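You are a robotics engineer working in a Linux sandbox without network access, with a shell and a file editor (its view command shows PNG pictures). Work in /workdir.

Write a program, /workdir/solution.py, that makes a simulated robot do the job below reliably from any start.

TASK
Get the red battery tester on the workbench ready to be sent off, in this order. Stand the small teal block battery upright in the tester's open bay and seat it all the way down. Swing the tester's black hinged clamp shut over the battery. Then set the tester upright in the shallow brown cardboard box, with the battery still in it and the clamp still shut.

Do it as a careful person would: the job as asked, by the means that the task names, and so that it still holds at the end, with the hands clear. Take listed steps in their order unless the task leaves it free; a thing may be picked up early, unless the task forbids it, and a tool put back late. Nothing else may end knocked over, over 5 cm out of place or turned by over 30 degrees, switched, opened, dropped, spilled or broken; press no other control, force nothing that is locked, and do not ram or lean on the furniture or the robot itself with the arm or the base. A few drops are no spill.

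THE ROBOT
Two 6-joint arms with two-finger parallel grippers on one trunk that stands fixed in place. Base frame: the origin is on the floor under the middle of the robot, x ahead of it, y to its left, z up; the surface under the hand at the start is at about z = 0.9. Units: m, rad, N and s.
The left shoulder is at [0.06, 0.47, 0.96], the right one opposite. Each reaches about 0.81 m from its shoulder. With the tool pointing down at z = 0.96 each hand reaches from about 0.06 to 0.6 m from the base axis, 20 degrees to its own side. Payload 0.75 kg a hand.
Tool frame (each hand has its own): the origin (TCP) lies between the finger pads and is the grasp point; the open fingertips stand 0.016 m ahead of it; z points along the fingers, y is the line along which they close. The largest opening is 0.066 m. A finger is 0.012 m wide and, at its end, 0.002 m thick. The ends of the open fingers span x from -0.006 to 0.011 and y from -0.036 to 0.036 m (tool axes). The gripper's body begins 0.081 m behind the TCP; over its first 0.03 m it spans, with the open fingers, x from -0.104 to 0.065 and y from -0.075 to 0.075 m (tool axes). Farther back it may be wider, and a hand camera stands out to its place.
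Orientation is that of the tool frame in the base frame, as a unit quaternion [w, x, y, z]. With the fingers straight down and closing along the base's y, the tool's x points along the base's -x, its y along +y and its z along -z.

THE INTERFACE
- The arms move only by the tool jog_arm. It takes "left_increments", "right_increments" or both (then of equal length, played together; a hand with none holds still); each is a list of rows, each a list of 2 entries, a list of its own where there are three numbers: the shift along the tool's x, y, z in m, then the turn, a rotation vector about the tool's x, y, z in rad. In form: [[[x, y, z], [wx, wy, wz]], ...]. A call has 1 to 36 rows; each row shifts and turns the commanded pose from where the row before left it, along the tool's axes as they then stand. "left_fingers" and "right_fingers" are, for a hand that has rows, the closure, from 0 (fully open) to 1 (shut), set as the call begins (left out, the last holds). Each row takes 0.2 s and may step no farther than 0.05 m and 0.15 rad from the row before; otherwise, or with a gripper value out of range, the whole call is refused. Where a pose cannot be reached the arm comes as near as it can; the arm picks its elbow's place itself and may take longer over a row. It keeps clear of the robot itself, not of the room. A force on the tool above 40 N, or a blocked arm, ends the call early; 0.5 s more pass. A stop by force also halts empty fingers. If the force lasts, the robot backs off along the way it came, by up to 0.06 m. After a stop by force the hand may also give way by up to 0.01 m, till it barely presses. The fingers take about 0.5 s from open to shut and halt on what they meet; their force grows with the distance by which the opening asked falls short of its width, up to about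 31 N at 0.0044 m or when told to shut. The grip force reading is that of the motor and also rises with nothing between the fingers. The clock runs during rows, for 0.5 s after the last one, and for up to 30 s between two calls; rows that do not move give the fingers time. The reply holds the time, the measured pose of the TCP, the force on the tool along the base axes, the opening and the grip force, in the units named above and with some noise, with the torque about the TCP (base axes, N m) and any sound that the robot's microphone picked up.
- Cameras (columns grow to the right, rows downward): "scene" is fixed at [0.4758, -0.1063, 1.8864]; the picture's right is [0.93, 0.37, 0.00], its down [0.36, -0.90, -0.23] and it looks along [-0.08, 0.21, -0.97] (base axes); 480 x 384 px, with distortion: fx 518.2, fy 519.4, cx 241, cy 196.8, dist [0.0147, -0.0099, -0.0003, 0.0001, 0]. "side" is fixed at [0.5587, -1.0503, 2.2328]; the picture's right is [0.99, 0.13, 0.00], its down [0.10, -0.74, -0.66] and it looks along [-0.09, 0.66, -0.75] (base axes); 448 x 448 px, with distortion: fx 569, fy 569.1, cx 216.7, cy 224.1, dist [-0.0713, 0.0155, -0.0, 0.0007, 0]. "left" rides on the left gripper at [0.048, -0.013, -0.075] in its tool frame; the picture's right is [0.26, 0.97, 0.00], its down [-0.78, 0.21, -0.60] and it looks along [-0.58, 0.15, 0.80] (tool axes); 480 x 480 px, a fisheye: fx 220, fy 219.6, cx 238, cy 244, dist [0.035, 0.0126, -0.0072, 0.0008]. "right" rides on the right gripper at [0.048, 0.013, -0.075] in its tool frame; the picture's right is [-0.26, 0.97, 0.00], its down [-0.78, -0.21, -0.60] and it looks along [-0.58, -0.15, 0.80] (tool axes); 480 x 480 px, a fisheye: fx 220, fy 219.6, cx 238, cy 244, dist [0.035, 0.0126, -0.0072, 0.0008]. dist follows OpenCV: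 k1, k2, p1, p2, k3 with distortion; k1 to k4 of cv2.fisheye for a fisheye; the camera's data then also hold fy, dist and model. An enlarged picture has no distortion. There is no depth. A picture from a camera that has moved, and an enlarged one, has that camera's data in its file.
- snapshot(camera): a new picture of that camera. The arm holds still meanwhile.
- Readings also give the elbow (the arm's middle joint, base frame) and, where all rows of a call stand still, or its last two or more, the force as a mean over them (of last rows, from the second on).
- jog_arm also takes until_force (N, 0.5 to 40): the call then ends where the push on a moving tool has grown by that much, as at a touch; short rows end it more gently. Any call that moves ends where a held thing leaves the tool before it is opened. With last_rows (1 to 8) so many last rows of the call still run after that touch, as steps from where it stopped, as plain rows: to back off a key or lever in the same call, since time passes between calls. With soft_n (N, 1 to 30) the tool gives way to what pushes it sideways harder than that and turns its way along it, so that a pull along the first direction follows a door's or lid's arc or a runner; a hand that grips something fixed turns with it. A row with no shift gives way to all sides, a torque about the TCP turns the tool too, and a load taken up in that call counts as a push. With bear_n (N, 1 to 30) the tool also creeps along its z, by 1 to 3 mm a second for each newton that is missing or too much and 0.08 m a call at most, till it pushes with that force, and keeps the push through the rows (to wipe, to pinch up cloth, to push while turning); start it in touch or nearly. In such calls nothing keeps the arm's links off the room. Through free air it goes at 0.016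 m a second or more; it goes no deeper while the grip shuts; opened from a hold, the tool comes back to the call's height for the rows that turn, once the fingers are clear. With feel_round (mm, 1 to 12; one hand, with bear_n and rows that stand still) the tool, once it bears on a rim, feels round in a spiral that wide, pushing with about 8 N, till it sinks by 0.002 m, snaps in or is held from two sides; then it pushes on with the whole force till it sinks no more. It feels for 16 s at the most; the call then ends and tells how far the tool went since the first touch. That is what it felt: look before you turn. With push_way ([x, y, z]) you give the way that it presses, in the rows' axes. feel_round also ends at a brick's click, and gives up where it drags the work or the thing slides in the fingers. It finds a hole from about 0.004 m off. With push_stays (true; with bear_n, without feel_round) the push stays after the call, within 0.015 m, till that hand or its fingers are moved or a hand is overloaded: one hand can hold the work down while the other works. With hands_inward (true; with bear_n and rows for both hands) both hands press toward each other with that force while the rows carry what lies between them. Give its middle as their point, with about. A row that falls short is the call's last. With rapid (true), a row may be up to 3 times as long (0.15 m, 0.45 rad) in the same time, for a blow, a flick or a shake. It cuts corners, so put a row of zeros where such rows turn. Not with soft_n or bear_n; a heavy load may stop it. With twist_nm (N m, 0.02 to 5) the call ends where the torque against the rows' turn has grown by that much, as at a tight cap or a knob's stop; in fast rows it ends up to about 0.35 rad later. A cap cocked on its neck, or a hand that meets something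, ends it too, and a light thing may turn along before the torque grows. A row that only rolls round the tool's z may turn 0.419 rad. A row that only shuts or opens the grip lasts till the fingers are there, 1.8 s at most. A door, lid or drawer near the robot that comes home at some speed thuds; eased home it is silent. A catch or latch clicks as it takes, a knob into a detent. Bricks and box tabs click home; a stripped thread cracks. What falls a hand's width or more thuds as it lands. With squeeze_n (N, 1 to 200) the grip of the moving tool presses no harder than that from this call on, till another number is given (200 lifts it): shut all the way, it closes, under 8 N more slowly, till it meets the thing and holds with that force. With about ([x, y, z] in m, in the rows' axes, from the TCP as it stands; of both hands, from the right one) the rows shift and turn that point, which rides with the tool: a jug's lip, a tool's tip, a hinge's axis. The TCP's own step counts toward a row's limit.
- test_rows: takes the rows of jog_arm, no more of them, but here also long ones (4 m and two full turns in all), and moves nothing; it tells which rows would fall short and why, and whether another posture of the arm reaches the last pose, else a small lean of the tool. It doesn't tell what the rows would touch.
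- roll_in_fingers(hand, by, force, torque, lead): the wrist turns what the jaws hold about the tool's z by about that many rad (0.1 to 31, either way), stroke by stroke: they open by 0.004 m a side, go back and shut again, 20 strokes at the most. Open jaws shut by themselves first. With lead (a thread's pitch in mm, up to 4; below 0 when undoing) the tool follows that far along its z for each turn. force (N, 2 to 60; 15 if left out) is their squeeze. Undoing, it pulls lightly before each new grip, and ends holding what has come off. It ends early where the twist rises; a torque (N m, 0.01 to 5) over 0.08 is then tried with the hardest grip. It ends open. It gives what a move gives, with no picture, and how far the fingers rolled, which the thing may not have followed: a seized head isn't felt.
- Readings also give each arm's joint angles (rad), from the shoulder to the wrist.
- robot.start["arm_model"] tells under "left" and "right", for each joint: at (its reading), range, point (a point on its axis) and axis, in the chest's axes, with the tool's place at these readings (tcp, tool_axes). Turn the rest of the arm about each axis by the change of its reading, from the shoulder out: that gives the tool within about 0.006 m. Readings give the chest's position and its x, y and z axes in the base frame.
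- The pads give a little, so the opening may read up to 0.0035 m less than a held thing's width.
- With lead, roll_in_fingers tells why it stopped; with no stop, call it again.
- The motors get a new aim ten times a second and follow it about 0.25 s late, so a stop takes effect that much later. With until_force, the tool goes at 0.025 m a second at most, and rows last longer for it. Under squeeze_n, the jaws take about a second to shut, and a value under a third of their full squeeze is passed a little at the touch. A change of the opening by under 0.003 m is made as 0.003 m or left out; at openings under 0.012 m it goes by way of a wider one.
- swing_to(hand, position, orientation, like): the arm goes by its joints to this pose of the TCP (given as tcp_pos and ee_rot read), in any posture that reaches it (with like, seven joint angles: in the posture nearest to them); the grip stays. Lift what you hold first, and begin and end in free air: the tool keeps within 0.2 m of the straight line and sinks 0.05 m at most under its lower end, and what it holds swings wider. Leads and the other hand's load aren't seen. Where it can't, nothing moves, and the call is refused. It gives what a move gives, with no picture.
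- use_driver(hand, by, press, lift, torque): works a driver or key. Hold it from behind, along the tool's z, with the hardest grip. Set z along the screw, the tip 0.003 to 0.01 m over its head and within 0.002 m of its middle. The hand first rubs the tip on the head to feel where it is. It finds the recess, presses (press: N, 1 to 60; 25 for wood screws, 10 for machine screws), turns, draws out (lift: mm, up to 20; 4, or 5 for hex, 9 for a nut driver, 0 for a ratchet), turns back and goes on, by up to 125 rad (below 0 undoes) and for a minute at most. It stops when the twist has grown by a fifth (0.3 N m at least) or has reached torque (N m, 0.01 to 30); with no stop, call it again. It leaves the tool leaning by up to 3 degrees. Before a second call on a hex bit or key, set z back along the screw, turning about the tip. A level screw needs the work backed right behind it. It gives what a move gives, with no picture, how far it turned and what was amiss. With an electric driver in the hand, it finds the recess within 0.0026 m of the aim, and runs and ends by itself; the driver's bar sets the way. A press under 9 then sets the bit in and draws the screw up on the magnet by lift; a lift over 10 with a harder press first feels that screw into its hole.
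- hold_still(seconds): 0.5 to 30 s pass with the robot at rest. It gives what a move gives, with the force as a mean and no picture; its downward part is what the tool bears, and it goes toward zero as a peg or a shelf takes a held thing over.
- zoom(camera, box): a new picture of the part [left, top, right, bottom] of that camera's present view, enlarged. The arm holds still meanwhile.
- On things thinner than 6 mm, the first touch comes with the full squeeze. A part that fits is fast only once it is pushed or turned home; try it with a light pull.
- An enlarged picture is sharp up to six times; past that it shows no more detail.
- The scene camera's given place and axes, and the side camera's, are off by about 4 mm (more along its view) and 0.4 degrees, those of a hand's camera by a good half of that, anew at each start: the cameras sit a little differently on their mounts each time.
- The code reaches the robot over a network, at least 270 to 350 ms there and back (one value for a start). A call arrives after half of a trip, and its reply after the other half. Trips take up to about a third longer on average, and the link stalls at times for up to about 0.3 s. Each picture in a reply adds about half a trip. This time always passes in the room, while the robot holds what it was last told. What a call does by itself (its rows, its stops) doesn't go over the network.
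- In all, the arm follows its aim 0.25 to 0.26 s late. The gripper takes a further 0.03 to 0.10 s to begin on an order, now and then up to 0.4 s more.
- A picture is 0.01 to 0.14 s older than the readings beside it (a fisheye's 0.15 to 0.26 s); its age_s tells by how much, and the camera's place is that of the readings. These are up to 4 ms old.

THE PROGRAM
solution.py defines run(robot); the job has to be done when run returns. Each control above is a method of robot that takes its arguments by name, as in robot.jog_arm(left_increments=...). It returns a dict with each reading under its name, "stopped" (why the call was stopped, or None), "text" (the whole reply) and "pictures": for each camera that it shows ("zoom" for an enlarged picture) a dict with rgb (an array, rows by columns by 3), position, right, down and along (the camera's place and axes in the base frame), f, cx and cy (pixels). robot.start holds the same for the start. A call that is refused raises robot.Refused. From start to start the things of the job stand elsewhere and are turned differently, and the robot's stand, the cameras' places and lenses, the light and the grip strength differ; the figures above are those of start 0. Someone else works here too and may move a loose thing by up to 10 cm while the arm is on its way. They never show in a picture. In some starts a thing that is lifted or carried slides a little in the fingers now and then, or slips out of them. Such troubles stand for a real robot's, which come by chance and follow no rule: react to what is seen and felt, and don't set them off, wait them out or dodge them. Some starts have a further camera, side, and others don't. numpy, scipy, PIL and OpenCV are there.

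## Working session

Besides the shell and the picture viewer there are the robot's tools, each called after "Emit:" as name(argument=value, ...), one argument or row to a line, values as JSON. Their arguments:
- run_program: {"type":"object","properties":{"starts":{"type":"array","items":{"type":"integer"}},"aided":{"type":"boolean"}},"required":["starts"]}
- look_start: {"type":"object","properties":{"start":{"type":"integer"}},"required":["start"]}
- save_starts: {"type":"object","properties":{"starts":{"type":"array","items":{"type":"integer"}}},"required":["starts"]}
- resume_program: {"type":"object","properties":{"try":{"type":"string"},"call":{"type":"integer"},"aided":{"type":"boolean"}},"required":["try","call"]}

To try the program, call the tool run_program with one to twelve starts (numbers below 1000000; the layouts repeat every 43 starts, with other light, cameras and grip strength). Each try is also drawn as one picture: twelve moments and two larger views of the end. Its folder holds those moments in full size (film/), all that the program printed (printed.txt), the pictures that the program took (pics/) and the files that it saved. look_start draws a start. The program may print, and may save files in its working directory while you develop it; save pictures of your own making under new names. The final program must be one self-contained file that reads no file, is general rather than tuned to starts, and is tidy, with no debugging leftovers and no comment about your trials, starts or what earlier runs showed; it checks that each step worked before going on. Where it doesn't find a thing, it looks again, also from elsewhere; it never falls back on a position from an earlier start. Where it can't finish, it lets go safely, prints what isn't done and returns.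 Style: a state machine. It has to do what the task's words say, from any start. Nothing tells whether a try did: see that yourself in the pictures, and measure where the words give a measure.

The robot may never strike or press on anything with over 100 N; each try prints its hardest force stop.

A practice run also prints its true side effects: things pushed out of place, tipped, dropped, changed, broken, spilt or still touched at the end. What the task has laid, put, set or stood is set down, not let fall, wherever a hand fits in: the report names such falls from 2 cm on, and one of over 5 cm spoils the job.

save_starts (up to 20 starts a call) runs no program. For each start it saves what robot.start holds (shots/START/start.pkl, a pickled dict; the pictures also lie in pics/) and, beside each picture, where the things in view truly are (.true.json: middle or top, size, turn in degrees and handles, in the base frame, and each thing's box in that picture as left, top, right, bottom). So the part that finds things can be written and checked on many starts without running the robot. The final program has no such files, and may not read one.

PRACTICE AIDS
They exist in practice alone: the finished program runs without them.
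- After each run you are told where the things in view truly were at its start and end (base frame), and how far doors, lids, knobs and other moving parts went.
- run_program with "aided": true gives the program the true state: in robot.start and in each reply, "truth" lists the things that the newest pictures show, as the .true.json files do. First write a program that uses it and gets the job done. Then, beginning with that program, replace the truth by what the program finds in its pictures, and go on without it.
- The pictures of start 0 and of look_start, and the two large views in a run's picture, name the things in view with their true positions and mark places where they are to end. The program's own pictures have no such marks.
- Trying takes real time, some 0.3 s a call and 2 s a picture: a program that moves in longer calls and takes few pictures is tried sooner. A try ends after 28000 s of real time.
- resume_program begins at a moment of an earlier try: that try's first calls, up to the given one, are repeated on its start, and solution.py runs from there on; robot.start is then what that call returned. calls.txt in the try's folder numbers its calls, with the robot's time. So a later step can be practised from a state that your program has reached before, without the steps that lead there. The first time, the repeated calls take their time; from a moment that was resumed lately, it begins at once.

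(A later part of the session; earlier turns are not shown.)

Emit:
run_program(
  starts=[4001,4002,4003,4004,4005,4006,4007,4008,4009,4010,4011,4012],
)

```text
start 4001: the program ran to its end; ended at 264 s after 139 calls; force stops 0; side effects: none; picture: runs/047_start4001/film.png
truly, at the start (base frame, m): block battery middle [0.536, 0.21, 0.924], turned -145.0 degrees; battery tester bay top [0.572, 0.148, 0.93], turned -80.0 degrees; battery tester contact clamp middle [0.565, 0.188, 1.016], turned to 115.0 degrees (shut 0.0, open 115.0); battery tester middle [0.543, 0.118, 0.939], turned 10.0 degrees; ornament box top [0.5, -0.1, 0.904], turned -180.0 degrees; empty can middle [0.4, -0.5, 0.961], turned -90.0 degrees; battery tester test button middle [0.58, 0.102, 0.938], slid to -0.0 (shut 0.0, open 0.004); pool water tester read button middle [0.537, 0.4, 0.943], slid to -0.0 (shut 0.0, open 0.004); pool water tester light cap middle [0.637, 0.4, 0.973], turned to -0.0 degrees (shut 0.0, open 110.0); pool water tester middle [0.6, 0.4, 0.922], turned -90.0 degrees; ornament box middle [0.5, -0.1, 0.93], turned -180.0 degrees
truly, at the end (base frame, m): block battery middle [0.433, -0.076, 0.958], turned 48.0 degrees; battery tester bay top [0.433, -0.077, 0.934], turned -42.0 degrees; battery tester contact clamp middle [0.437, -0.08, 0.988], turned to 1.2 degrees (shut 0.0, open 115.0); battery tester middle [0.429, -0.119, 0.943], turned 48.0 degrees; ornament box top [0.5, -0.1, 0.904], turned -180.0 degrees; empty can middle [0.4, -0.5, 0.961], turned -90.0 degrees; pool water tester read button middle [0.537, 0.4, 0.943], slid to -0.0 (shut 0.0, open 0.004); battery tester test button middle [0.468, -0.108, 0.942],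 slid to -0.0 (shut 0.0, open 0.004); ornament box middle [0.5, -0.1, 0.93], turned -180.0 degrees; pool water tester light cap middle [0.637, 0.4, 0.973], turned to -0.0 degrees (shut 0.0, open 110.0)
truly, parts that move: battery tester contact clamp turns from 0 (shut) to 115 (open) degrees: 115 at the start, -0 to 115 on the way, 1.2 at the end; battery tester test button slides from 0 (shut) to 4 (open) mm: -0 at the start, -0 to -0 on the way, -0 at the end; pool water tester read button slides from 0 (shut) to 4 (open) mm: -0 at the start, -0 to -0 on the way, -0 at the end; pool water tester light cap turns from 0 (shut) to 110 (open) degrees: -0 at the start, -0 to -0 on the way, -0 at the end; battery drawer slides from 0 (shut) to 400 (open) mm: 0 at the start, 0 to 0 on the way, 0 at the end; pool test drawer slides from 0 (shut) to 400 (open) mm: 0 at the start, 0 to 0 on the way, 0 at the end; date label printer power switch turns from 0 (shut) to 36 (open) degrees: -0 at the start, -0 to -0 on the way, -0 at the end; date label printer print button slides from 0 (shut) to 4 (open) mm: -0 at the start, -0 to -0 on the way, -0 at the end
Done.

start 4002: the program ran to its end; ended at 210 s after 116 calls; force stops 0; side effects: none; picture: runs/047_start4002/film.png
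truly, at the start (base frame, m): block battery middle [0.39, 0.203, 0.924], turned 133.0 degrees; battery tester bay top [0.554, 0.16, 0.93], turned -174.0 degrees; battery tester contact clamp middle [0.594, 0.164, 1.016], turned to 115.0 degrees (shut 0.0, open 115.0); battery tester middle [0.526, 0.191, 0.939], turned -84.0 degrees; ornament box top [0.5, -0.05, 0.904], turned -180.0 degrees; empty can middle [0.4, -0.45, 0.961], turned -90.0 degrees; battery tester test button middle [0.508, 0.155, 0.938], slid to -0.0 (shut 0.0, open 0.004); pool water tester read button middle [0.537, 0.45, 0.943], slid to -0.0 (shut 0.0, open 0.004); ornament box middle [0.5, -0.05, 0.93], turned -180.0 degrees
truly, at the end (base frame, m): block battery middle [0.43, -0.072, 0.958], turned 1.0 degrees; battery tester bay top [0.43, -0.074, 0.934], turned -89.0 degrees; battery tester contact clamp middle [0.43, -0.079, 0.988], turned to 1.2 degrees (shut 0.0, open 115.0); battery tester middle [0.396, -0.099, 0.943], turned 1.0 degrees; ornament box top [0.5, -0.05, 0.904], turned -180.0 degrees; empty can middle [0.4, -0.45, 0.961], turned -90.0 degrees; ornament box middle [0.5, -0.05, 0.93], turned -180.0 degrees; battery tester test button middle [0.43, -0.121, 0.942], slid to -0.0 (shut 0.0, open 0.004); pool water tester read button middle [0.537, 0.45, 0.943], slid to -0.0 (shut 0.0, open 0.004)
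truly, parts that move: battery tester contact clamp turns from 0 (shut) to 115 (open) degrees: 115 at the start, 1.2 to 115 on the way, 1.2 at the end; battery tester test button slides from 0 (shut) to 4 (open) mm: -0 at the start, -0 to -0 on the way, -0 at the end; pool water tester read button slides from 0 (shut) to 4 (open) mm: -0 at the start, -0 to -0 on the way, -0 at the end; pool water tester light cap turns from 0 (shut) to 110 (open) degrees: -0 at the start, -0 to -0 on the way, -0 at the end; battery drawer slides from 0 (shut) to 400 (open) mm: 0 at the start, 0 to 0 on the way, 0 at the end; pool test drawer slides from 0 (shut) to 400 (open) mm: 0 at the start, 0 to 0 on the way, 0 at the end; date label printer power switch turns from 0 (shut) to 36 (open) degrees: -0 at the start, -0 to -0 on the way, -0 at the end; date label printer print button slides from 0 (shut) to 4 (open) mm: -0 at the start, -0 to -0 on the way, -0 at the end
Done.

start 4003: the program ran to its end; ended at 210 s after 118 calls; force stops 0; side effects: none; picture: runs/047_start4003/film.png
truly, at the start (base frame, m): block battery middle [0.476, 0.356, 0.924], turned -122.0 degrees; battery tester bay top [0.415, 0.126, 0.93], turned 94.0 degrees; battery tester contact clamp middle [0.418, 0.086, 1.016], turned to 115.0 degrees (shut 0.0, open 115.0); battery tester middle [0.447, 0.154, 0.939], turned -176.0 degrees; ornament box top [0.5, -0.1, 0.904], turned 180.0 degrees; battery tester test button middle [0.411, 0.173, 0.938], slid to -0.0 (shut 0.0, open 0.004); ornament box middle [0.5, -0.1, 0.93], turned 180.0 degrees; pool water tester read button middle [0.537, 0.4, 0.943], slid to -0.0 (shut 0.0, open 0.004); pool water tester middle [0.6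, 0.4, 0.922], turned -90.0 degrees; pool water tester light cap middle [0.637, 0.4, 0.973], turned to -0.0 degrees (shut 0.0, open 110.0); test vial middle [0.68, 0.28, 0.931], turned 180.0 degrees; battery drawer middle [0.497, 0.3, 0.742], slid to 0.0 (shut 0.0, open 0.4)
truly, at the end (base frame, m): block battery middle [0.432, -0.075, 0.958], turned 50.0 degrees; battery tester bay top [0.433, -0.076, 0.934], turned -40.0 degrees; battery tester contact clamp middle [0.437, -0.079, 0.988], turned to 1.2 degrees (shut 0.0, open 115.0); battery tester middle [0.43, -0.118, 0.943], turned 50.0 degrees; ornament box top [0.5, -0.1, 0.904], turned 180.0 degrees; empty can middle [0.4, -0.5, 0.961], turned -90.0 degrees; pool water tester read button middle [0.537, 0.4, 0.943], slid to -0.0 (shut 0.0, open 0.004); battery tester test button middle [0.469, -0.107, 0.942], slid to -0.0 (shut 0.0, open 0.004); ornament box middle [0.5, -0.1, 0.93], turned 180.0 degrees; pool water tester light cap middle [0.637, 0.4, 0.973], turned to -0.0 degrees (shut 0.0, open 110.0); pool water tester middle [0.6, 0.4, 0.922], turned -90.0 degrees
truly, parts that move: battery tester contact clamp turns from 0 (shut) to 115 (open) degrees: 115 at the start, 1.2 to 115 on the way, 1.2 at the end; battery tester test button slides from 0 (shut) to 4 (open) mm: -0 at the start, -0 to -0 on the way, -0 at the end; pool water tester read button slides from 0 (shut) to 4 (open) mm: -0 at the start, -0 to -0 on the way, -0 at the end; pool water tester light cap turns from 0 (shut) to 110 (open) degrees: -0 at the start, -0 to -0 on the way, -0 at the end; battery drawer slides from 0 (shut) to 400 (open) mm: 0 at the start, 0 to 0 on the way, 0 at the end; bulb drawer slides from 0 (shut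) to 400 (open) mm: 0 at the start, 0 to 0 on the way, 0 at the end; pool test drawer slides from 0 (shut) to 400 (open) mm: 0 at the start, 0 to 0 on the way, 0 at the end; date label printer power switch turns from 0 (shut) to 36 (open) degrees: -0 at the start, -0 to -0 on the way, -0 at the end
Done.

start 4004: the program ran to its end; ended at 241 s after 137 calls; force stops 0; side effects: none; picture: runs/047_start4004/film.png
truly, at the start (base frame, m): block battery middle [0.388, 0.272, 0.924], turned -10.0 degrees; battery tester bay top [0.437, 0.144, 0.93], turned -81.0 degrees; battery tester contact clamp middle [0.43, 0.184, 1.016], turned to 115.0 degrees (shut 0.0, open 115.0); battery tester middle [0.407, 0.114, 0.939], turned 9.0 degrees; ornament box top [0.5, -0.1, 0.904], turned -180.0 degrees; empty can middle [0.4, -0.5, 0.961], turned -90.0 degrees; battery tester test button middle [0.444, 0.098, 0.938], slid to -0.0 (shut 0.0, open 0.004); pool water tester read button middle [0.537, 0.4, 0.943], slid to -0.0 (shut 0.0, open 0.004); pool water tester middle [0.6, 0.4, 0.922], turned -90.0 degrees; pool water tester light cap middle [0.637, 0.4, 0.973], turned to -0.0 degrees (shut 0.0, open 110.0); ornament box middle [0.5, -0.1, 0.93], turned -180.0 degrees
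truly, at the end (base frame, m): block battery middle [0.433, -0.076, 0.958], turned 51.0 degrees; battery tester bay top [0.433, -0.077, 0.934], turned -39.0 degrees; battery tester contact clamp middle [0.437, -0.08, 0.988], turned to 1.1 degrees (shut 0.0, open 115.0); battery tester middle [0.43, -0.119, 0.943], turned 51.0 degrees; ornament box top [0.5, -0.1, 0.904], turned -180.0 degrees; empty can middle [0.4, -0.5, 0.961], turned -90.0 degrees; pool water tester read button middle [0.537, 0.4, 0.943], slid to -0.0 (shut 0.0, open 0.004); battery tester test button middle [0.469, -0.107, 0.942], slid to -0.0 (shut 0.0, open 0.004); ornament box middle [0.5, -0.1, 0.93], turned -180.0 degrees; pool water tester light cap middle [0.637, 0.4, 0.973], turned to -0.0 degrees (shut 0.0, open 110.0)
truly, parts that move: battery tester contact clamp turns from 0 (shut) to 115 (open) degrees: 115 at the start, 1.1 to 115 on the way, 1.1 at the end; battery tester test button slides from 0 (shut) to 4 (open) mm: -0 at the start, -0 to -0 on the way, -0 at the end; pool water tester read button slides from 0 (shut) to 4 (open) mm: -0 at the start, -0 to -0 on the way, -0 at the end; pool water tester light cap turns from 0 (shut) to 110 (open) degrees: -0 at the start, -0 to -0 on the way, -0 at the end; battery drawer slides from 0 (shut) to 400 (open) mm: 0 at the start, 0 to 0 on the way, 0 at the end; pool test drawer slides from 0 (shut) to 400 (open) mm: 0 at the start, 0 to 0 on the way, 0 at the end; date label printer power switch turns from 0 (shut) to 36 (open) degrees: -0 at the start, -0 to -0 on the way, -0 at the end; date label printer print button slides from 0 (shut) to 4 (open) mm: -0 at the start, -0 to -0 on the way, -0 at the end
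Done.

start 4005: the program ran to its end; ended at 191 s after 95 calls; force stops 0; side effects: none; picture: runs/047_start4005/film.png
truly, at the start (base frame, m): block battery middle [0.384, 0.3, 0.924], turned 42.0 degrees; battery tester bay top [0.402, 0.167, 0.93], turned -8.0 degrees; battery tester contact clamp middle [0.362, 0.173, 1.016], turned to 115.0 degrees (shut 0.0, open 115.0); battery tester middle [0.422, 0.13, 0.939], turned 82.0 degrees; ornament box top [0.5, -0.1, 0.904], turned -180.0 degrees; empty can middle [0.4, -0.5, 0.961], turned -90.0 degrees; battery tester test button middle [0.449, 0.161, 0.938], slid to -0.0 (shut 0.0, open 0.004); pool water tester read button middle [0.537, 0.4, 0.943], slid to -0.0 (shut 0.0, open 0.004); pool water tester middle [0.6, 0.4, 0.922], turned -90.0 degrees; pool water tester light cap middle [0.637, 0.4, 0.973], turned to -0.0 degrees (shut 0.0, open 110.0)
truly, at the end (base frame, m): block battery middle [0.436, -0.081, 0.958], turned 48.0 degrees; battery tester bay top [0.434, -0.078, 0.934], turned -42.0 degrees; battery tester contact clamp middle [0.438, -0.082, 0.988], turned to 1.0 degrees (shut 0.0, open 115.0); battery tester middle [0.43, -0.12, 0.943], turned 48.0 degrees; ornament box top [0.501, -0.101, 0.904], turned -180.0 degrees; empty can middle [0.4, -0.5, 0.961], turned -90.0 degrees; pool water tester read button middle [0.537, 0.4, 0.943], slid to -0.0 (shut 0.0, open 0.004); battery tester test button middle [0.469, -0.11, 0.942], slid to -0.0 (shut 0.0, open 0.004); ornament box middle [0.501, -0.101, 0.93], turned -180.0 degrees; pool water tester light cap middle [0.637, 0.4, 0.973], turned to -0.0 degrees (shut 0.0, open 110.0); pool water tester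 middle [0.6, 0.4, 0.922], turned -90.0 degrees
truly, parts that move: battery tester contact clamp turns from 0 (shut) to 115 (open) degrees: 115 at the start, 1 to 115 on the way, 1 at the end; battery tester test button slides from 0 (shut) to 4 (open) mm: -0 at the start, -0 to -0 on the way, -0 at the end; pool water tester read button slides from 0 (shut) to 4 (open) mm: -0 at the start, -0 to -0 on the way, -0 at the end; pool water tester light cap turns from 0 (shut) to 110 (open) degrees: -0 at the start, -0 to -0 on the way, -0 at the end; battery drawer slides from 0 (shut) to 400 (open) mm: 0 at the start, 0 to 0 on the way, 0 at the end; pool test drawer slides from 0 (shut) to 400 (open) mm: 0 at the start, 0 to 0 on the way, 0 at the end; date label printer power switch turns from 0 (shut) to 36 (open) degrees: -0 at the start, -0 to -0 on the way, -0 at the end; date label printer print button slides from 0 (shut) to 4 (open) mm: -0 at the start, -0 to -0 on the way, -0 at the end
Done.

start 4006: the program ran to its end; ended at 225 s after 118 calls; force stops 0; side effects: none; picture: runs/047_start4006/film.png
truly, at the start (base frame, m): block battery middle [0.344, 0.276, 0.924], turned -42.0 degrees; battery tester bay top [0.608, 0.254, 0.93], turned -88.0 degrees; battery tester contact clamp middle [0.606, 0.294, 1.016], turned to 115.0 degrees (shut 0.0, open 115.0); battery tester middle [0.575, 0.228, 0.939], turned 2.0 degrees; ornament box top [0.5, -0.1, 0.904], turned -180.0 degrees; empty can middle [0.4, -0.5, 0.961], turned -90.0 degrees; pool water tester read button middle [0.537, 0.4, 0.943], slid to -0.0 (shut 0.0, open 0.004); battery tester test button middle [0.61, 0.207, 0.938], slid to -0.0 (shut 0.0,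 open 0.004); pool water tester light cap middle [0.637, 0.4, 0.973], turned to -0.0 degrees (shut 0.0, open 110.0); pool water tester middle [0.6, 0.4, 0.922], turned -90.0 degrees
truly, at the end (base frame, m): block battery middle [0.433, -0.075, 0.958], turned 50.0 degrees; battery tester bay top [0.433, -0.076, 0.934], turned -39.0 degrees; battery tester contact clamp middle [0.437, -0.079, 0.988], turned to 1.1 degrees (shut 0.0, open 115.0); battery tester middle [0.431, -0.118, 0.943], turned 51.0 degrees; ornament box top [0.5, -0.1, 0.904], turned -180.0 degrees; empty can middle [0.4, -0.5, 0.961], turned -90.0 degrees; pool water tester read button middle [0.537, 0.4, 0.943], slid to -0.0 (shut 0.0, open 0.004); battery tester test button middle [0.469, -0.106, 0.942], slid to -0.0 (shut 0.0, open 0.004); ornament box middle [0.5, -0.1, 0.93], turned -180.0 degrees; pool water tester light cap middle [0.637, 0.4, 0.973], turned to -0.0 degrees (shut 0.0, open 110.0)
truly, parts that move: battery tester contact clamp turns from 0 (shut) to 115 (open) degrees: 115 at the start, 1.1 to 115 on the way, 1.1 at the end; pool water tester read button slides from 0 (shut) to 4 (open) mm: -0 at the start, -0 to -0 on the way, -0 at the end; battery tester test button slides from 0 (shut) to 4 (open) mm: -0 at the start, -0 to -0 on the way, -0 at the end; pool water tester light cap turns from 0 (shut) to 110 (open) degrees: -0 at the start, -0 to -0 on the way, -0 at the end; battery drawer slides from 0 (shut) to 400 (open) mm: 0 at the start, 0 to 0 on the way, 0 at the end; pool test drawer slides from 0 (shut) to 400 (open) mm: 0 at the start, 0 to 0 on the way, 0 at the end; date label printer power switch turns from 0 (shut) to 36 (open) degrees: -0 at the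 start, -0 to -0 on the way, -0 at the end; date label printer print button slides from 0 (shut) to 4 (open) mm: -0 at the start, -0 to -0 on the way, -0 at the end
Done.

start 4007: the program ran to its end; ended at 275 s after 148 calls; force stops 0; side effects: none; picture: runs/047_start4007/film.png
truly, at the start (base frame, m): block battery middle [0.365, 0.186, 0.924], turned 162.0 degrees; battery tester bay top [0.587, 0.099, 0.93], turned 179.0 degrees; battery tester contact clamp middle [0.627, 0.099, 1.016], turned to 115.0 degrees (shut 0.0, open 115.0); battery tester middle [0.563, 0.134, 0.939], turned -91.0 degrees; ornament box top [0.5, -0.1, 0.904], turned -180.0 degrees; ornament box middle [0.5, -0.1, 0.93], turned -180.0 degrees; battery tester test button middle [0.54, 0.101, 0.938], slid to -0.0 (shut 0.0, open 0.004); pool water tester read button middle [0.537, 0.4, 0.943], slid to -0.0 (shut 0.0, open 0.004)
truly, at the end (base frame, m): block battery middle [0.435, -0.076, 0.958], turned 51.0 degrees; battery tester bay top [0.435, -0.077, 0.934], turned -40.0 degrees; battery tester contact clamp middle [0.438, -0.08, 0.988], turned to 1.1 degrees (shut 0.0, open 115.0); battery tester middle [0.432, -0.119, 0.943], turned 50.0 degrees; ornament box top [0.5, -0.1, 0.904], turned -180.0 degrees; empty can middle [0.4, -0.5, 0.961], turned -90.0 degrees; pool water tester read button middle [0.537, 0.4, 0.943], slid to -0.0 (shut 0.0, open 0.004); battery tester test button middle [0.471, -0.107, 0.942], slid to -0.0 (shut 0.0, open 0.004); ornament box middle [0.5, -0.1, 0.93], turned -180.0 degrees; pool water tester light cap middle [0.637, 0.4, 0.973], turned to -0.0 degrees (shut 0.0, open 110.0); pool water tester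 middle [0.6, 0.4, 0.922], turned -90.0 degrees
truly, parts that move: battery tester contact clamp turns from 0 (shut) to 115 (open) degrees: 115 at the start, 1.1 to 115 on the way, 1.1 at the end; battery tester test button slides from 0 (shut) to 4 (open) mm: -0 at the start, -0 to -0 on the way, -0 at the end; pool water tester read button slides from 0 (shut) to 4 (open) mm: -0 at the start, -0 to -0 on the way, -0 at the end; pool water tester light cap turns from 0 (shut) to 110 (open) degrees: -0 at the start, -0 to -0 on the way, -0 at the end; battery drawer slides from 0 (shut) to 400 (open) mm: 0 at the start, 0 to 0 on the way, 0 at the end; pool test drawer slides from 0 (shut) to 400 (open) mm: 0 at the start, 0 to 0 on the way, 0 at the end; date label printer power switch turns from 0 (shut) to 36 (open) degrees: -0 at the start, -0 to -0 on the way, -0 at the end; date label printer print button slides from 0 (shut) to 4 (open) mm: -0 at the start, -0 to -0 on the way, -0 at the end
SHIFT: the arm stopped short (stopped in row 5 (left hand): the held thing left the tool; the commanded pose is now the measured one)
Done.

start 4008: the program ran to its end; ended at 294 s after 160 calls; force stops 0; side effects: none; picture: runs/047_start4008/film.png
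truly, at the start (base frame, m): block battery middle [0.48, 0.177, 0.924], turned -1.0 degrees; battery tester bay top [0.593, 0.061, 0.93], turned 148.0 degrees; battery tester contact clamp middle [0.627, 0.04, 1.016], turned to 115.0 degrees (shut 0.0, open 115.0); battery tester middle [0.59, 0.103, 0.939], turned -122.0 degrees; ornament box top [0.568, -0.145, 0.904], turned -3.0 degrees; battery tester test button middle [0.553, 0.085, 0.938], slid to -0.0 (shut 0.0, open 0.004); ornament box middle [0.568, -0.145, 0.93], turned -3.0 degrees; pool water tester read button middle [0.587, 0.35, 0.943], slid to -0.0 (shut 0.0, open 0.004)
truly, at the end (base frame, m): block battery middle [0.459, -0.075, 0.958], turned 66.0 degrees; battery tester bay top [0.461, -0.076, 0.934], turned -24.0 degrees; battery tester contact clamp middle [0.466, -0.078, 0.988], turned to 1.2 degrees (shut 0.0, open 115.0); battery tester middle [0.47, -0.117, 0.943], turned 66.0 degrees; ornament box top [0.568, -0.145, 0.904], turned -3.0 degrees; empty can middle [0.45, -0.55, 0.961], turned -90.0 degrees; battery tester test button middle [0.504, -0.094, 0.942], slid to -0.0 (shut 0.0, open 0.004)
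truly, parts that move: battery tester contact clamp turns from 0 (shut) to 115 (open) degrees: 115 at the start, 1.2 to 115 on the way, 1.2 at the end; battery tester test button slides from 0 (shut) to 4 (open) mm: -0 at the start, -0 to -0 on the way, -0 at the end; pool water tester read button slides from 0 (shut) to 4 (open) mm: -0 at the start, -0 to -0 on the way, -0 at the end; pool water tester light cap turns from 0 (shut) to 110 (open) degrees: -0 at the start, -0 to -0 on the way, -0 at the end; battery drawer slides from 0 (shut) to 400 (open) mm: 0 at the start, 0 to 0 on the way, 0 at the end; pool test drawer slides from 0 (shut) to 400 (open) mm: 0 at the start, 0 to 0 on the way, 0 at the end; date label printer power switch turns from 0 (shut) to 36 (open) degrees: -0 at the start, -0 to -0 on the way, -0 at the end
SHIFT: the tester is not seen standing where it was
Done.

start 4009: the program ran to its end; ended at 199 s after 109 calls; force stops 0; side effects: none; picture: runs/047_start4009/film.png
truly, at the start (base frame, m): block battery middle [0.475, 0.365, 0.924], turned -102.0 degrees; battery tester bay top [0.52, 0.116, 0.93], turned 163.0 degrees; battery tester contact clamp middle [0.559, 0.105, 1.016], turned to 115.0 degrees (shut 0.0, open 115.0); battery tester middle [0.506, 0.156, 0.939], turned -107.0 degrees; ornament box top [0.492, -0.085, 0.904], turned 178.0 degrees; battery tester test button middle [0.475, 0.13, 0.938], slid to -0.0 (shut 0.0, open 0.004); ornament box middle [0.492, -0.085, 0.93], turned 178.0 degrees; pool water tester read button middle [0.537, 0.4, 0.943], slid to -0.0 (shut 0.0, open 0.004); pool water tester middle [0.6, 0.4, 0.922], turned -90.0 degrees; pool water tester light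 cap middle [0.637, 0.4, 0.973], turned to -0.0 degrees (shut 0.0, open 110.0); test vial middle [0.68, 0.28, 0.931], turned -180.0 degrees
truly, at the end (base frame, m): block battery middle [0.429, -0.06, 0.958], turned 47.0 degrees; battery tester bay top [0.43, -0.062, 0.934], turned -41.0 degrees; battery tester contact clamp middle [0.434, -0.066, 0.988], turned to 1.2 degrees (shut 0.0, open 115.0); battery tester middle [0.426, -0.104, 0.943], turned 49.0 degrees; ornament box top [0.492, -0.085, 0.904], turned 178.0 degrees; empty can middle [0.4, -0.5, 0.961], turned -90.0 degrees; pool water tester read button middle [0.537, 0.4, 0.943], slid to -0.0 (shut 0.0, open 0.004); battery tester test button middle [0.465, -0.093, 0.942], slid to -0.0 (shut 0.0, open 0.004); ornament box middle [0.492, -0.085, 0.93], turned 178.0 degrees; pool water tester light cap middle [0.637, 0.4, 0.973], turned to -0.0 degrees (shut 0.0, open 110.0)
truly, parts that move: battery tester contact clamp turns from 0 (shut) to 115 (open) degrees: 115 at the start, 1.2 to 115 on the way, 1.2 at the end; battery tester test button slides from 0 (shut) to 4 (open) mm: -0 at the start, -0 to -0 on the way, -0 at the end; pool water tester read button slides from 0 (shut) to 4 (open) mm: -0 at the start, -0 to -0 on the way, -0 at the end; pool water tester light cap turns from 0 (shut) to 110 (open) degrees: -0 at the start, -0 to -0 on the way, -0 at the end; battery drawer slides from 0 (shut) to 400 (open) mm: 0 at the start, 0 to 0 on the way, 0 at the end; pool test drawer slides from 0 (shut) to 400 (open) mm: 0 at the start, 0 to 0 on the way, 0 at the end; date label printer power switch turns from 0 (shut) to 36 (open) degrees: -0 at the start, -0 to -0 on the way, -0 at the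 end; date label printer print button slides from 0 (shut) to 4 (open) mm: -0 at the start, -0 to -0 on the way, -0 at the end
Done.

start 4010: the program ran to its end; ended at 222 s after 126 calls; force stops 0; side effects: none; picture: runs/047_start4010/film.png
truly, at the start (base frame, m): block battery middle [0.457, 0.215, 0.924], turned -150.0 degrees; battery tester bay top [0.558, 0.159, 0.93], turned 79.0 degrees; battery tester contact clamp middle [0.55, 0.12, 1.016], turned to 115.0 degrees (shut 0.0, open 115.0); battery tester middle [0.596, 0.177, 0.939], turned 169.0 degrees; ornament box top [0.5, -0.1, 0.904], turned -180.0 degrees; empty can middle [0.4, -0.5, 0.961], turned -90.0 degrees; battery tester test button middle [0.567, 0.205, 0.938], slid to -0.0 (shut 0.0, open 0.004); pool water tester read button middle [0.537, 0.4, 0.943], slid to -0.0 (shut 0.0, open 0.004); ornament box middle [0.5, -0.1, 0.93], turned -180.0 degrees; pool water tester middle [0.6, 0.4, 0.922], turned -90.0 degrees; pool water tester light cap middle [0.637, 0.4, 0.973], turned to -0.0 degrees (shut 0.0, open 110.0); test vial middle [0.68, 0.28, 0.931], turned -180.0 degrees
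truly, at the end (base frame, m): block battery middle [0.434, -0.075, 0.958], turned 49.0 degrees; battery tester bay top [0.437, -0.075, 0.934], turned -40.0 degrees; battery tester contact clamp middle [0.44, -0.078, 0.988], turned to 1.2 degrees (shut 0.0, open 115.0); battery tester middle [0.434, -0.117, 0.943], turned 50.0 degrees; ornament box top [0.5, -0.1, 0.904], turned -180.0 degrees; empty can middle [0.4, -0.5, 0.961], turned -90.0 degrees; pool water tester read button middle [0.537, 0.4, 0.943], slid to -0.0 (shut 0.0, open 0.004); battery tester test button middle [0.472, -0.105, 0.942], slid to -0.0 (shut 0.0, open 0.004); ornament box middle [0.5, -0.1, 0.93], turned -180.0 degrees; pool water tester light cap middle [0.637, 0.4, 0.973], turned to -0.0 degrees (shut 0.0, open 110.0); pool water tester middle [0.6, 0.4, 0.922], turned -90.0 degrees
truly, parts that move: battery tester contact clamp turns from 0 (shut) to 115 (open) degrees: 115 at the start, 1.2 to 115 on the way, 1.2 at the end; battery tester test button slides from 0 (shut) to 4 (open) mm: -0 at the start, -0 to -0 on the way, -0 at the end; pool water tester read button slides from 0 (shut) to 4 (open) mm: -0 at the start, -0 to -0 on the way, -0 at the end; pool water tester light cap turns from 0 (shut) to 110 (open) degrees: -0 at the start, -0 to -0 on the way, -0 at the end; battery drawer slides from 0 (shut) to 400 (open) mm: 0 at the start, 0 to 0 on the way, 0 at the end; pool test drawer slides from 0 (shut) to 400 (open) mm: 0 at the start, 0 to 0 on the way, 0 at the end; date label printer power switch turns from 0 (shut) to 36 (open) degrees: -0 at the start, -0 to -0 on the way, -0 at the end; date label printer print button slides from 0 (shut) to 4 (open) mm: -0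 at the start, -0 to -0 on the way, -0 at the end
Done.

start 4011: the program ran to its end; ended at 463 s after 225 calls; force stops 0; side effects: none; picture: runs/047_start4011/film.png
truly, at the start (base frame, m): block battery middle [0.447, 0.242, 0.924], turned 120.0 degrees; battery tester bay top [0.598, 0.19, 0.93], turned 53.0 degrees; battery tester contact clamp middle [0.574, 0.158, 1.016], turned to 115.0 degrees (shut 0.0, open 115.0); battery tester middle [0.64, 0.19, 0.939], turned 143.0 degrees; ornament box top [0.55, -0.05, 0.904], turned -180.0 degrees; empty can middle [0.45, -0.45, 0.961], turned -90.0 degrees; battery tester test button middle [0.626, 0.228, 0.938], slid to -0.0 (shut 0.0, open 0.004); pool water tester read button middle [0.587, 0.45, 0.943], slid to -0.0 (shut 0.0, open 0.004); ornament box middle [0.55, -0.05, 0.93], turned -180.0 degrees
truly, at the end (base frame, m): block battery middle [0.482, -0.025, 0.958], turned 49.0 degrees; battery tester bay top [0.483, -0.025, 0.934], turned -40.0 degrees; battery tester contact clamp middle [0.486, -0.028, 0.988], turned to 1.1 degrees (shut 0.0, open 115.0); battery tester middle [0.48, -0.067, 0.943], turned 50.0 degrees; ornament box top [0.55, -0.05, 0.904], turned -180.0 degrees; empty can middle [0.45, -0.45, 0.961], turned -90.0 degrees; battery tester test button middle [0.518, -0.055, 0.942], slid to -0.0 (shut 0.0, open 0.004); ornament box middle [0.55, -0.05, 0.93], turned -180.0 degrees
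truly, parts that move: battery tester contact clamp turns from 0 (shut) to 115 (open) degrees: 115 at the start, 1.1 to 115 on the way, 1.1 at the end; battery tester test button slides from 0 (shut) to 4 (open) mm: -0 at the start, -0 to -0 on the way, -0 at the end; pool water tester read button slides from 0 (shut) to 4 (open) mm: -0 at the start, -0 to -0 on the way, -0 at the end; pool water tester light cap turns from 0 (shut) to 110 (open) degrees: -0 at the start, -0 to -0 on the way, -0 at the end; battery drawer slides from 0 (shut) to 400 (open) mm: 0 at the start, 0 to 0 on the way, 0 at the end; pool test drawer slides from 0 (shut) to 400 (open) mm: 0 at the start, 0 to 0 on the way, 0 at the end; date label printer power switch turns from 0 (shut) to 36 (open) degrees: -0 at the start, -0 to -0 on the way, -0 at the end; date label printer print button slides from 0 (shut) to 4 (open) mm: -0 at the start, -0 to -0 on the way, -0 at the end
TAKE_BATTERY: the battery does not sit right in the fingers
TAKE_BATTERY: the battery does not sit right in the fingers
TAKE_BATTERY: the battery does not sit right in the fingers
Done.

start 4012: the program ran to its end; ended at 257 s after 138 calls; force stops 0; side effects: none; picture: runs/047_start4012/film.png
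truly, at the start (base frame, m): block battery middle [0.405, 0.181, 0.924], turned -71.0 degrees; battery tester bay top [0.65, 0.174, 0.93], turned -73.0 degrees; battery tester contact clamp middle [0.639, 0.212, 1.016], turned to 115.0 degrees (shut 0.0, open 115.0); battery tester middle [0.625, 0.14, 0.939], turned 17.0 degrees; ornament box top [0.555, -0.08, 0.904], turned 0.0 degrees; empty can middle [0.4, -0.5, 0.961], turned -90.0 degrees; pool water tester read button middle [0.537, 0.4, 0.943], slid to -0.0 (shut 0.0, open 0.004); pool water tester middle [0.6, 0.4, 0.922], turned -90.0 degrees; pool water tester light cap middle [0.637, 0.4, 0.973], turned to -0.0 degrees (shut 0.0, open 110.0); battery tester test button middle [0.664, 0.129, 0.938], slid to -0.0 (shut 0.0, open 0.004)
truly, at the end (base frame, m): block battery middle [0.49, -0.047, 0.958], turned 49.0 degrees; battery tester bay top [0.489, -0.049, 0.934], turned -40.0 degrees; battery tester contact clamp middle [0.493, -0.052, 0.988], turned to 1.2 degrees (shut 0.0, open 115.0); battery tester middle [0.486, -0.091, 0.943], turned 50.0 degrees; ornament box top [0.555, -0.08, 0.904], turned 0.0 degrees; empty can middle [0.4, -0.5, 0.961], turned -90.0 degrees; pool water tester read button middle [0.537, 0.4, 0.943], slid to -0.0 (shut 0.0, open 0.004); battery tester test button middle [0.525, -0.08, 0.942], slid to -0.0 (shut 0.0, open 0.004); pool water tester light cap middle [0.637, 0.4, 0.973], turned to -0.0 degrees (shut 0.0, open 110.0); pool water tester middle [0.6, 0.4, 0.922], turned -90.0 degrees
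truly, parts that move: battery tester contact clamp turns from 0 (shut) to 115 (open) degrees: 115 at the start, 1.2 to 115 on the way, 1.2 at the end; pool water tester read button slides from 0 (shut) to 4 (open) mm: -0 at the start, -0 to -0 on the way, -0 at the end; pool water tester light cap turns from 0 (shut) to 110 (open) degrees: -0 at the start, -0 to -0 on the way, -0 at the end; battery tester test button slides from 0 (shut) to 4 (open) mm: -0 at the start, -0 to -0 on the way, -0 at the end; battery drawer slides from 0 (shut) to 400 (open) mm: 0 at the start, 0 to 0 on the way, 0 at the end; pool test drawer slides from 0 (shut) to 400 (open) mm: 0 at the start, 0 to 0 on the way, 0 at the end; date label printer power switch turns from 0 (shut) to 36 (open) degrees: -0 at the start, -0 to -0 on the way, -0 at the end; date label printer print button slides from 0 (shut) to 4 (open) mm: -0 at the start, -0 to -0 on the way, -0 at the end
Done.
```

```bash
cd /workdir; python3 dev/ends.py 047; cat dev/ends.py; ls runs/047_start4011 runs/047_start4011/pics | head -120; cat runs/047_start4011/calls.txt | cut -c1-110 | sed -n 1,140p
```

```text
import sys,glob,cv2,numpy as np
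ims=[]
for d in sorted(glob.glob(f'/workdir/runs/{sys.argv[1]}_start*')):
    z=sorted(glob.glob(d+'/pics/*zoom*.png'))[-1]
    im=cv2.resize(cv2.imread(z),(250,250),interpolation=cv2.INTER_AREA);cv2.putText(im,d.split('start')[-1],(4,18),0,.6,(255,255,255),2);ims.append(im)
while len(ims)%5:ims.append(ims[0]*0)
cv2.imwrite('/workdir/pics/a.png',np.vstack([np.hstack(ims[i:i+5]) for i in range(0,len(ims),5)]))
runs/047_start4011:
calls.txt
film
film.png
pics
printed.txt
solution.py

runs/047_start4011/pics:
000_left.json
000_left.png
000_right.json
000_right.png
000_scene.json
000_scene.png
000_side.json
000_side.png
002_left.json
002_left.png
005_left.json
005_left.png
006_scene.json
006_scene.png
007_side.json
007_side.png
010_zoom.json
010_zoom.png
011_left.json
011_left.png
014_left.json
014_left.png
017_zoom.json
017_zoom.png
018_left.json
018_left.png
019_scene.json
019_scene.png
021_zoom.json
021_zoom.png
024_zoom.json
024_zoom.png
029_zoom.json
029_zoom.png
030_zoom.json
030_zoom.png
035_zoom.json
035_zoom.png
036_zoom.json
036_zoom.png
041_zoom.json
041_zoom.png
042_zoom.json
042_zoom.png
054_zoom.json
054_zoom.png
055_scene.json
055_scene.png
057_zoom.json
057_zoom.png
061_zoom.json
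061_zoom.png
065_zoom.json
065_zoom.png
067_zoom.json
067_zoom.png
082_left.json
082_left.png
084_left.json
084_left.png
085_scene.json
085_scene.png
086_side.json
086_side.png
089_zoom.json
089_zoom.png
090_left.json
090_left.png
093_left.json
093_left.png
095_zoom.json
095_zoom.png
096_left.json
096_left.png
099_left.json
099_left.png
100_scene.json
100_scene.png
102_zoom.json
102_zoom.png
106_zoom.json
106_zoom.png
109_zoom.json
109_zoom.png
111_zoom.json
111_zoom.png
123_left.json
123_left.png
126_left.json
126_left.png
127_scene.json
127_scene.png
128_side.json
128_side.png
130_zoom.json
130_zoom.png
131_left.json
131_left.png
134_left.json
134_left.png
136_zoom.json
136_zoom.png
137_left.json
137_left.png
140_left.json
140_left.png
141_scene.json
141_scene.png
143_zoom.json
143_zoom.png
146_zoom.json
1 2.4 s jog_arm
2 2.7 s snapshot
3 5.5 s jog_arm
4 5.9 s snapshot
5 6.4 s snapshot
6 6.9 s snapshot
7 13.0 s jog_arm
8 13.4 s zoom
9 15.3 s snapshot
10 22.1 s jog_arm
11 22.5 s snapshot
12 29.3 s jog_arm
13 29.7 s zoom
14 30.7 s snapshot
15 34.0 s snapshot
16 37.6 s jog_arm
17 38.0 s zoom
18 41.5 s jog_arm
19 41.9 s zoom
20 45.5 s jog_arm
21 46.8 s jog_arm
22 49.5 s jog_arm
23 49.8 s zoom
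24 53.2 s zoom
25 57.8 s jog_arm
26 59.1 s jog_arm
27 59.5 s zoom
28 62.7 s zoom
29 67.5 s jog_arm
30 70.5 s jog_arm
31 71.6 s jog_arm
32 71.9 s zoom
33 75.0 s zoom
34 78.9 s jog_arm
35 80.2 s jog_arm
36 81.4 s jog_arm
37 82.7 s jog_arm
38 85.2 s jog_arm
39 87.7 s jog_arm
40 91.4 s jog_arm
41 91.8 s zoom
42 94.3 s snapshot
43 99.2 s jog_arm
44 99.6 s zoom
45 101.6 s jog_arm
46 102.8 s jog_arm
47 103.1 s zoom
48 105.2 s jog_arm
49 107.8 s jog_arm
50 108.2 s zoom
51 110.2 s jog_arm
52 110.7 s zoom
53 112.2 s jog_arm
54 113.5 s jog_arm
55 114.7 s jog_arm
56 116.0 s jog_arm
57 117.3 s jog_arm
58 118.5 s jog_arm
59 121.2 s jog_arm
60 123.7 s jog_arm
61 126.1 s jog_arm
62 134.7 s jog_arm
63 135.0 s snapshot
64 137.8 s jog_arm
65 138.1 s snapshot
66 138.6 s snapshot
67 139.1 s snapshot
68 146.9 s jog_arm
69 147.3 s zoom
70 148.2 s snapshot
71 156.0 s jog_arm
72 156.4 s snapshot
73 163.1 s jog_arm
74 163.4 s zoom
75 164.2 s snapshot
76 169.0 s jog_arm
77 169.3 s snapshot
78 171.9 s snapshot
79 180.0 s jog_arm
80 180.4 s zoom
81 182.4 s jog_arm
82 183.5 s jog_arm
83 183.8 s zoom
84 185.9 s jog_arm
85 188.5 s jog_arm
86 188.9 s zoom
87 190.8 s jog_arm
88 191.3 s zoom
89 192.9 s jog_arm
90 194.1 s jog_arm
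91 195.4 s jog_arm
92 196.6 s jog_arm
93 197.9 s jog_arm
94 200.8 s jog_arm
95 203.2 s jog_arm
96 205.3 s jog_arm
97 212.9 s jog_arm
98 213.3 s snapshot
99 216.3 s jog_arm
100 216.6 s snapshot
101 217.1 s snapshot
102 217.7 s snapshot
103 224.0 s jog_arm
104 224.3 s zoom
105 225.3 s snapshot
106 231.8 s jog_arm
107 232.1 s snapshot
108 238.6 s jog_arm
109 238.9 s zoom
110 239.8 s snapshot
111 245.6 s jog_arm
112 246.0 s snapshot
113 248.7 s snapshot
114 257.4 s jog_arm
115 257.7 s zoom
116 259.8 s jog_arm
117 260.9 s jog_arm
118 261.3 s zoom
119 263.3 s jog_arm
120 266.0 s jog_arm
121 266.4 s zoom
122 268.3 s jog_arm
123 268.9 s zoom
124 270.4 s jog_arm
125 271.6 s jog_arm
126 272.9 s jog_arm
127 274.3 s jog_arm
128 275.6 s jog_arm
129 278.2 s jog_arm
130 280.7 s jog_arm
131 282.7 s jog_arm
132 290.7 s jog_arm
133 291.1 s snapshot
134 293.8 s jog_arm
135 294.2 s snapshot
136 294.7 s snapshot
137 295.2 s snapshot
138 302.6 s jog_arm
139 302.9 s zoom
140 303.8 s snapshot
```

View /workdir/pics/a.png

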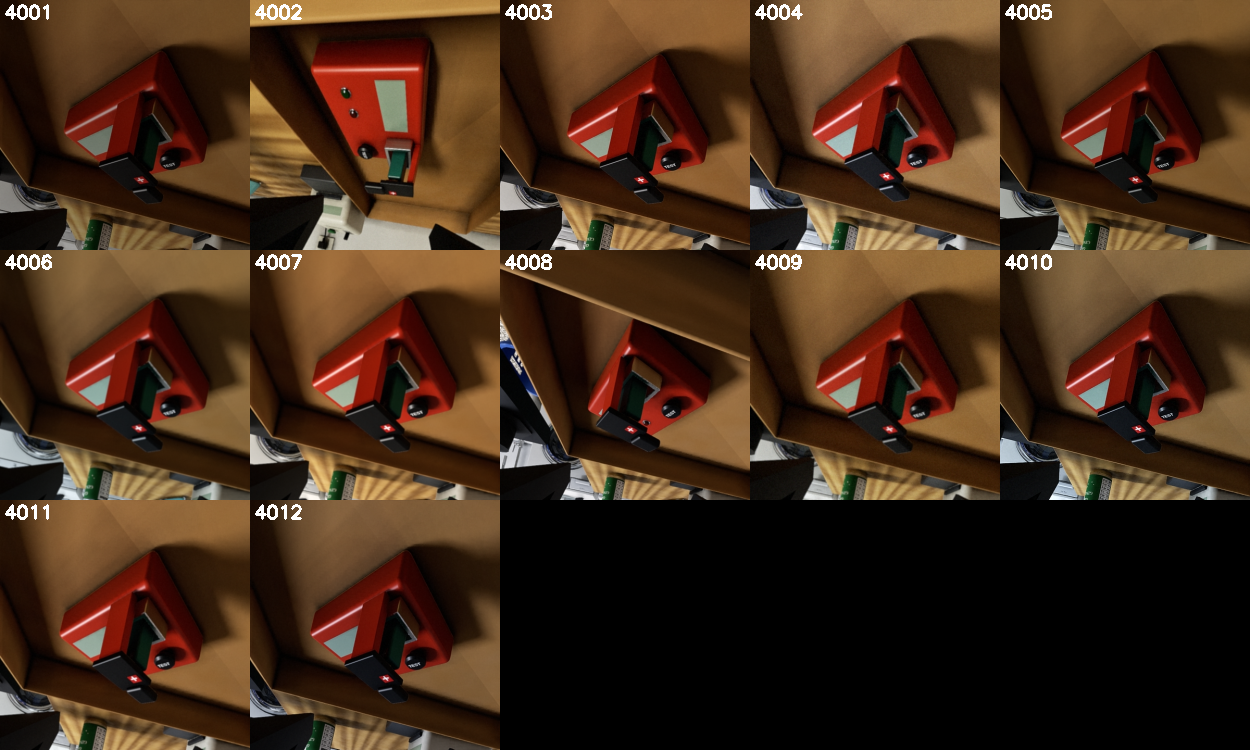

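```bash
cd /workdir; ls runs/047_start4011/pics | grep png | sed -n 48,100p | tr '\n' ' '; python3 - <<'E'
import cv2,glob,numpy as np
d='/workdir/runs/047_start4011/pics/'
zs=[z for z in sorted(glob.glob(d+'*zoom.png')) if 55<int(z.split('/')[-1][:3])<205]
ims=[]
for z in zs[:25]:
    im=cv2.resize(cv2.imread(z),(280,280),interpolation=cv2.INTER_AREA);cv2.putText(im,z.split('/')[-1][:3],(4,18),0,.6,(255,255,255),2);ims.append(im)
while len(ims)%5:ims.append(ims[0]*0)
cv2.imwrite('/workdir/pics/b.png',np.vstack([np.hstack(ims[i:i+5]) for i in range(0,len(ims),5)]))
E
cat dev/dbg.py | head -80
```

```text
130_zoom.png 131_left.png 134_left.png 136_zoom.png 137_left.png 140_left.png 141_scene.png 143_zoom.png 146_zoom.png 150_zoom.png 152_zoom.png 163_left.png 166_left.png 167_scene.png 168_side.png 170_zoom.png 171_left.png 174_left.png 176_zoom.png 177_left.png 179_left.png 180_scene.png 182_zoom.png 185_zoom.png 190_zoom.png 192_zoom.png 193_scene.png 194_left.png 196_zoom.png 200_zoom.png 201_zoom.png 203_zoom.png 204_zoom.png 206_zoom.png 207_zoom.png 218_zoom.png 219_zoom.png 222_zoom.png 229_zoom.png 230_scene.png 232_zoom.png 234_zoom.png 237_zoom.png 239_zoom.png 243_zoom.png 247_scene.png 248_zoom.png 250_zoom.png 260_zoom.png 

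import pickle,builtins,time,traceback
np.set_printoptions(precision=4,suppress=True,linewidth=200)
_F=open('dbg.txt','w')
def dprint(*a): builtins.print(*a,file=_F,flush=True)
GOAL=[HERE];LOG=[];J=[None];TR={}
def truth(r): return {t['name']+('_top' if 'top' in t else ''):t for t in r.get('truth',[])}
def nm(w):
    if w is None:return '--'
    T=w.poses[-1];return f"h{np.arctan2(-T[0,1],T[1,1])/DEG:.0f}t{np.arctan2(-T[2,0],-T[2,2])/DEG:.0f}"+'P'*int(w.width==24*MM)+'W'*int(0<w.width<5*MM)
def pl(T):return 'None' if T is None else f"({T[0,3]*1e3:.0f},{T[1,3]*1e3:.0f},{T[2,3]*1e3-900:.1f} y{yaw_of(T)/DEG:.0f} l{lean_of(T)/DEG:.1f})"
def v(a,k=1,n=0):return '['+' '.join(f"{x*k:.{n}f}" for x in a)+']'
class Proxy:
    def __init__(s,r): s.r=r;s.start=r.start;s.Refused=r.Refused;s.n=0
    def __getattr__(s,k):
        def f(**kw):
            r=getattr(s.r,k)(**kw);s.n+=1;TR.update(truth(r))
            if k in('jog_arm','swing_to'):
                H=J[0].hand;old=H.reply;H.reply=r;M=H.reading;P=H.pose;H.reply=old
                extra=[l for l in r['text'].split('\n') if not l.startswith(('left_','right_','chest','clock','stops so far','head pan')) and 'joints allow' not in l];o=''
                tr=truth(r)
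                for q in('battery tester','block battery'):
                    if q in tr:o+=f" {q[-6]}{v(np.array(tr[q]['centre'])-[0,0,.9],1e3)}{tr[q]['yaw']:.0f}/{tr[q]['tilt']}"
                if 'battery tester contact clamp' in tr:o+=f" cl{tr['battery tester contact clamp']['now']:.0f}"
                dprint(f"   .{s.n} t{r['clock']:.0f} n{len(kw.get('left_increments',[]))} p{v(P[:3,3]-[0,0,.9],1e3)} e{v(P[:3,3]-GOAL[0][:3,3],1e3)} q{v((H.reach.joints(M)[0]-H.reach.joints(H.aim)[0])[1:3],1e3)}{abs(H.reach.joints(M)[0]-H.reach.joints(H.aim)[0])[3:].max()*1e3:.0f} s{H.reach.joints(M)[1]*1e3:.0f} F{np.linalg.norm(r['left_contact_force']):.0f} op{r['left_opening']*1e3:.0f}/{r['left_finger_force']:.0f}{o}",r['stopped'] or '',extra or '')
            else: s.last=(s.n,list(r['pictures'].values())[0])
            return r
        return f
_pi=Picture.__init__
def _pinit(s,d):
    _pi(s,d);s.data=d;s.n=J[0].robot.n if J[0] else 0
Picture.__init__=_pinit
def snap(p):return dict(n=p.n,pic={k:x for k,x in p.data.items()},place=p.place.copy(),clear=np.packbits(p.clear),on_hand=p.on_hand,truth=dict(TR))
def wrapf(name,show,keep=None):
    f=globals()[name]
    def g(*a,**k):
        r=f(*a,**k)
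        if sys._getframe(1).f_code.co_name not in('fits','refit_tester','<genexpr>','<listcomp>','search_tester','search_battery') or name.startswith('search'):
            dprint('  ',name,show(r,*a));LOG.append((name,keep(r,*a) if keep else None))
        return r
    globals()[name]=g
import sys
print=lambda *a:(builtins.print(*a) if a[0].startswith(("Done","Not done")) else None)
_sf=lambda r,p,*a:'None' if r is None else f"#{r.picture.n} {r.worth:.2f} {r.share:.2f} {r.count} {pl(r.pose)}"
_kf=lambda r,p,*a:dict(p=snap(r.picture if r else p),seen=r and r.seen,share=r and r.share,args=a,mount=J[0].hand.mount,opening=J[0].hand.opening)
for _n in('fit_held_battery','best_fit','refit_tester','fit_tester','fit_battery','search_tester','search_battery'):wrapf(_n,_sf,_kf)
wrapf('clamp_angle',lambda r,*a:f"{r[0]/DEG:.0f} {r[1]:.2f}",lambda r,p,seen:dict(p=snap(p),seen=seen,r=r))
wrapf('marked_way_round',lambda r,*a:f"{pl(r[0])} {r[1]:.2f}")
wrapf('search_box',lambda r,*a:f"{pl(r[0])} {r[1]:.2f}",lambda r,p0,ps=():dict(ps=[snap(p) for p in [p0,*ps]],r=r))
wrapf('find_obstacles',lambda r,*a:' '.join(v([*T[:2,3],*c[1]],1e3) for T,c in r if T[1,3]>-.1),lambda r,ps,known,box:dict(ps=[snap(p) for p in ps],r=r,known=known,box=box))
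def wrapm(cls,name,before=None,after=None):
    f=getattr(cls,name)
    def g(s,*a,**k):
        if before:dprint(before(s,*a))
        try:r=f(s,*a,**k)
        except Exception as t:
            if before and name.upper() in State.__members__:dprint('!!!',t if isinstance(t,Trouble) else 'CRASH '+repr(t)+' '+traceback.format_exc()[-600:].replace('\n','|'))
            raise
        if after:dprint(after(s,r,*a))
        return r
    setattr(cls,name,g)
for _s in State:
    if _s.name!='END':wrapm(Job,_s.name.lower(),lambda s,n=_s.name:f"== {n} T{pl(s.scene.tester)} B{pl(s.scene.battery)} cl{s.scene.clamp/DEG:.0f} loaded{s.scene.loaded} dq{v(s.hand.calibration.errors[:6],1/DEG)} off{v([*s.hand.calibration.errors[6:],s.hand.calibration.rise],1e3)}")
wrapm(Job,'take',lambda s,n,w:f" take {n} {nm(w)}")
wrapm(Job,'put',lambda s,p:f" put {pl(p)}")
wrapm(Job,'lower',lambda s,p,*a:f" lower {pl(p)}")
wrapm(Job,'choose',None,lambda s,r,*a:f" choose {nm(r)}")
wrapm(Job,'see_load',None,lambda s,r,*a:f"   tip in load {v(apply(inverse(s.load.held),TIP),1e3,1)} turn {v(rot_vector((s.load.way.poses[-1]@s.load.held)[:3,:3]),1/DEG)}")
wrapm(Job,'see_both',None,lambda s,r,*a:f"   foot in bay {pl(shifted(inverse(s.scene.tester)@s.hand.pose@s.load.held,-SEAT+[0,0,.9]))}")
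_mv=Hand.move
def _move(s,*t,**k):
    GOAL[0]=t[-1];return _mv(s,*t,**k)
Hand.move=_move
def run(robot):
    J[0]=Job(Proxy(robot))
    try:J[0].run()
    except Exception:
        dprint(traceback.format_exc());raise
    finally:pickle.dump(LOG,open('log.pkl','wb'))
```

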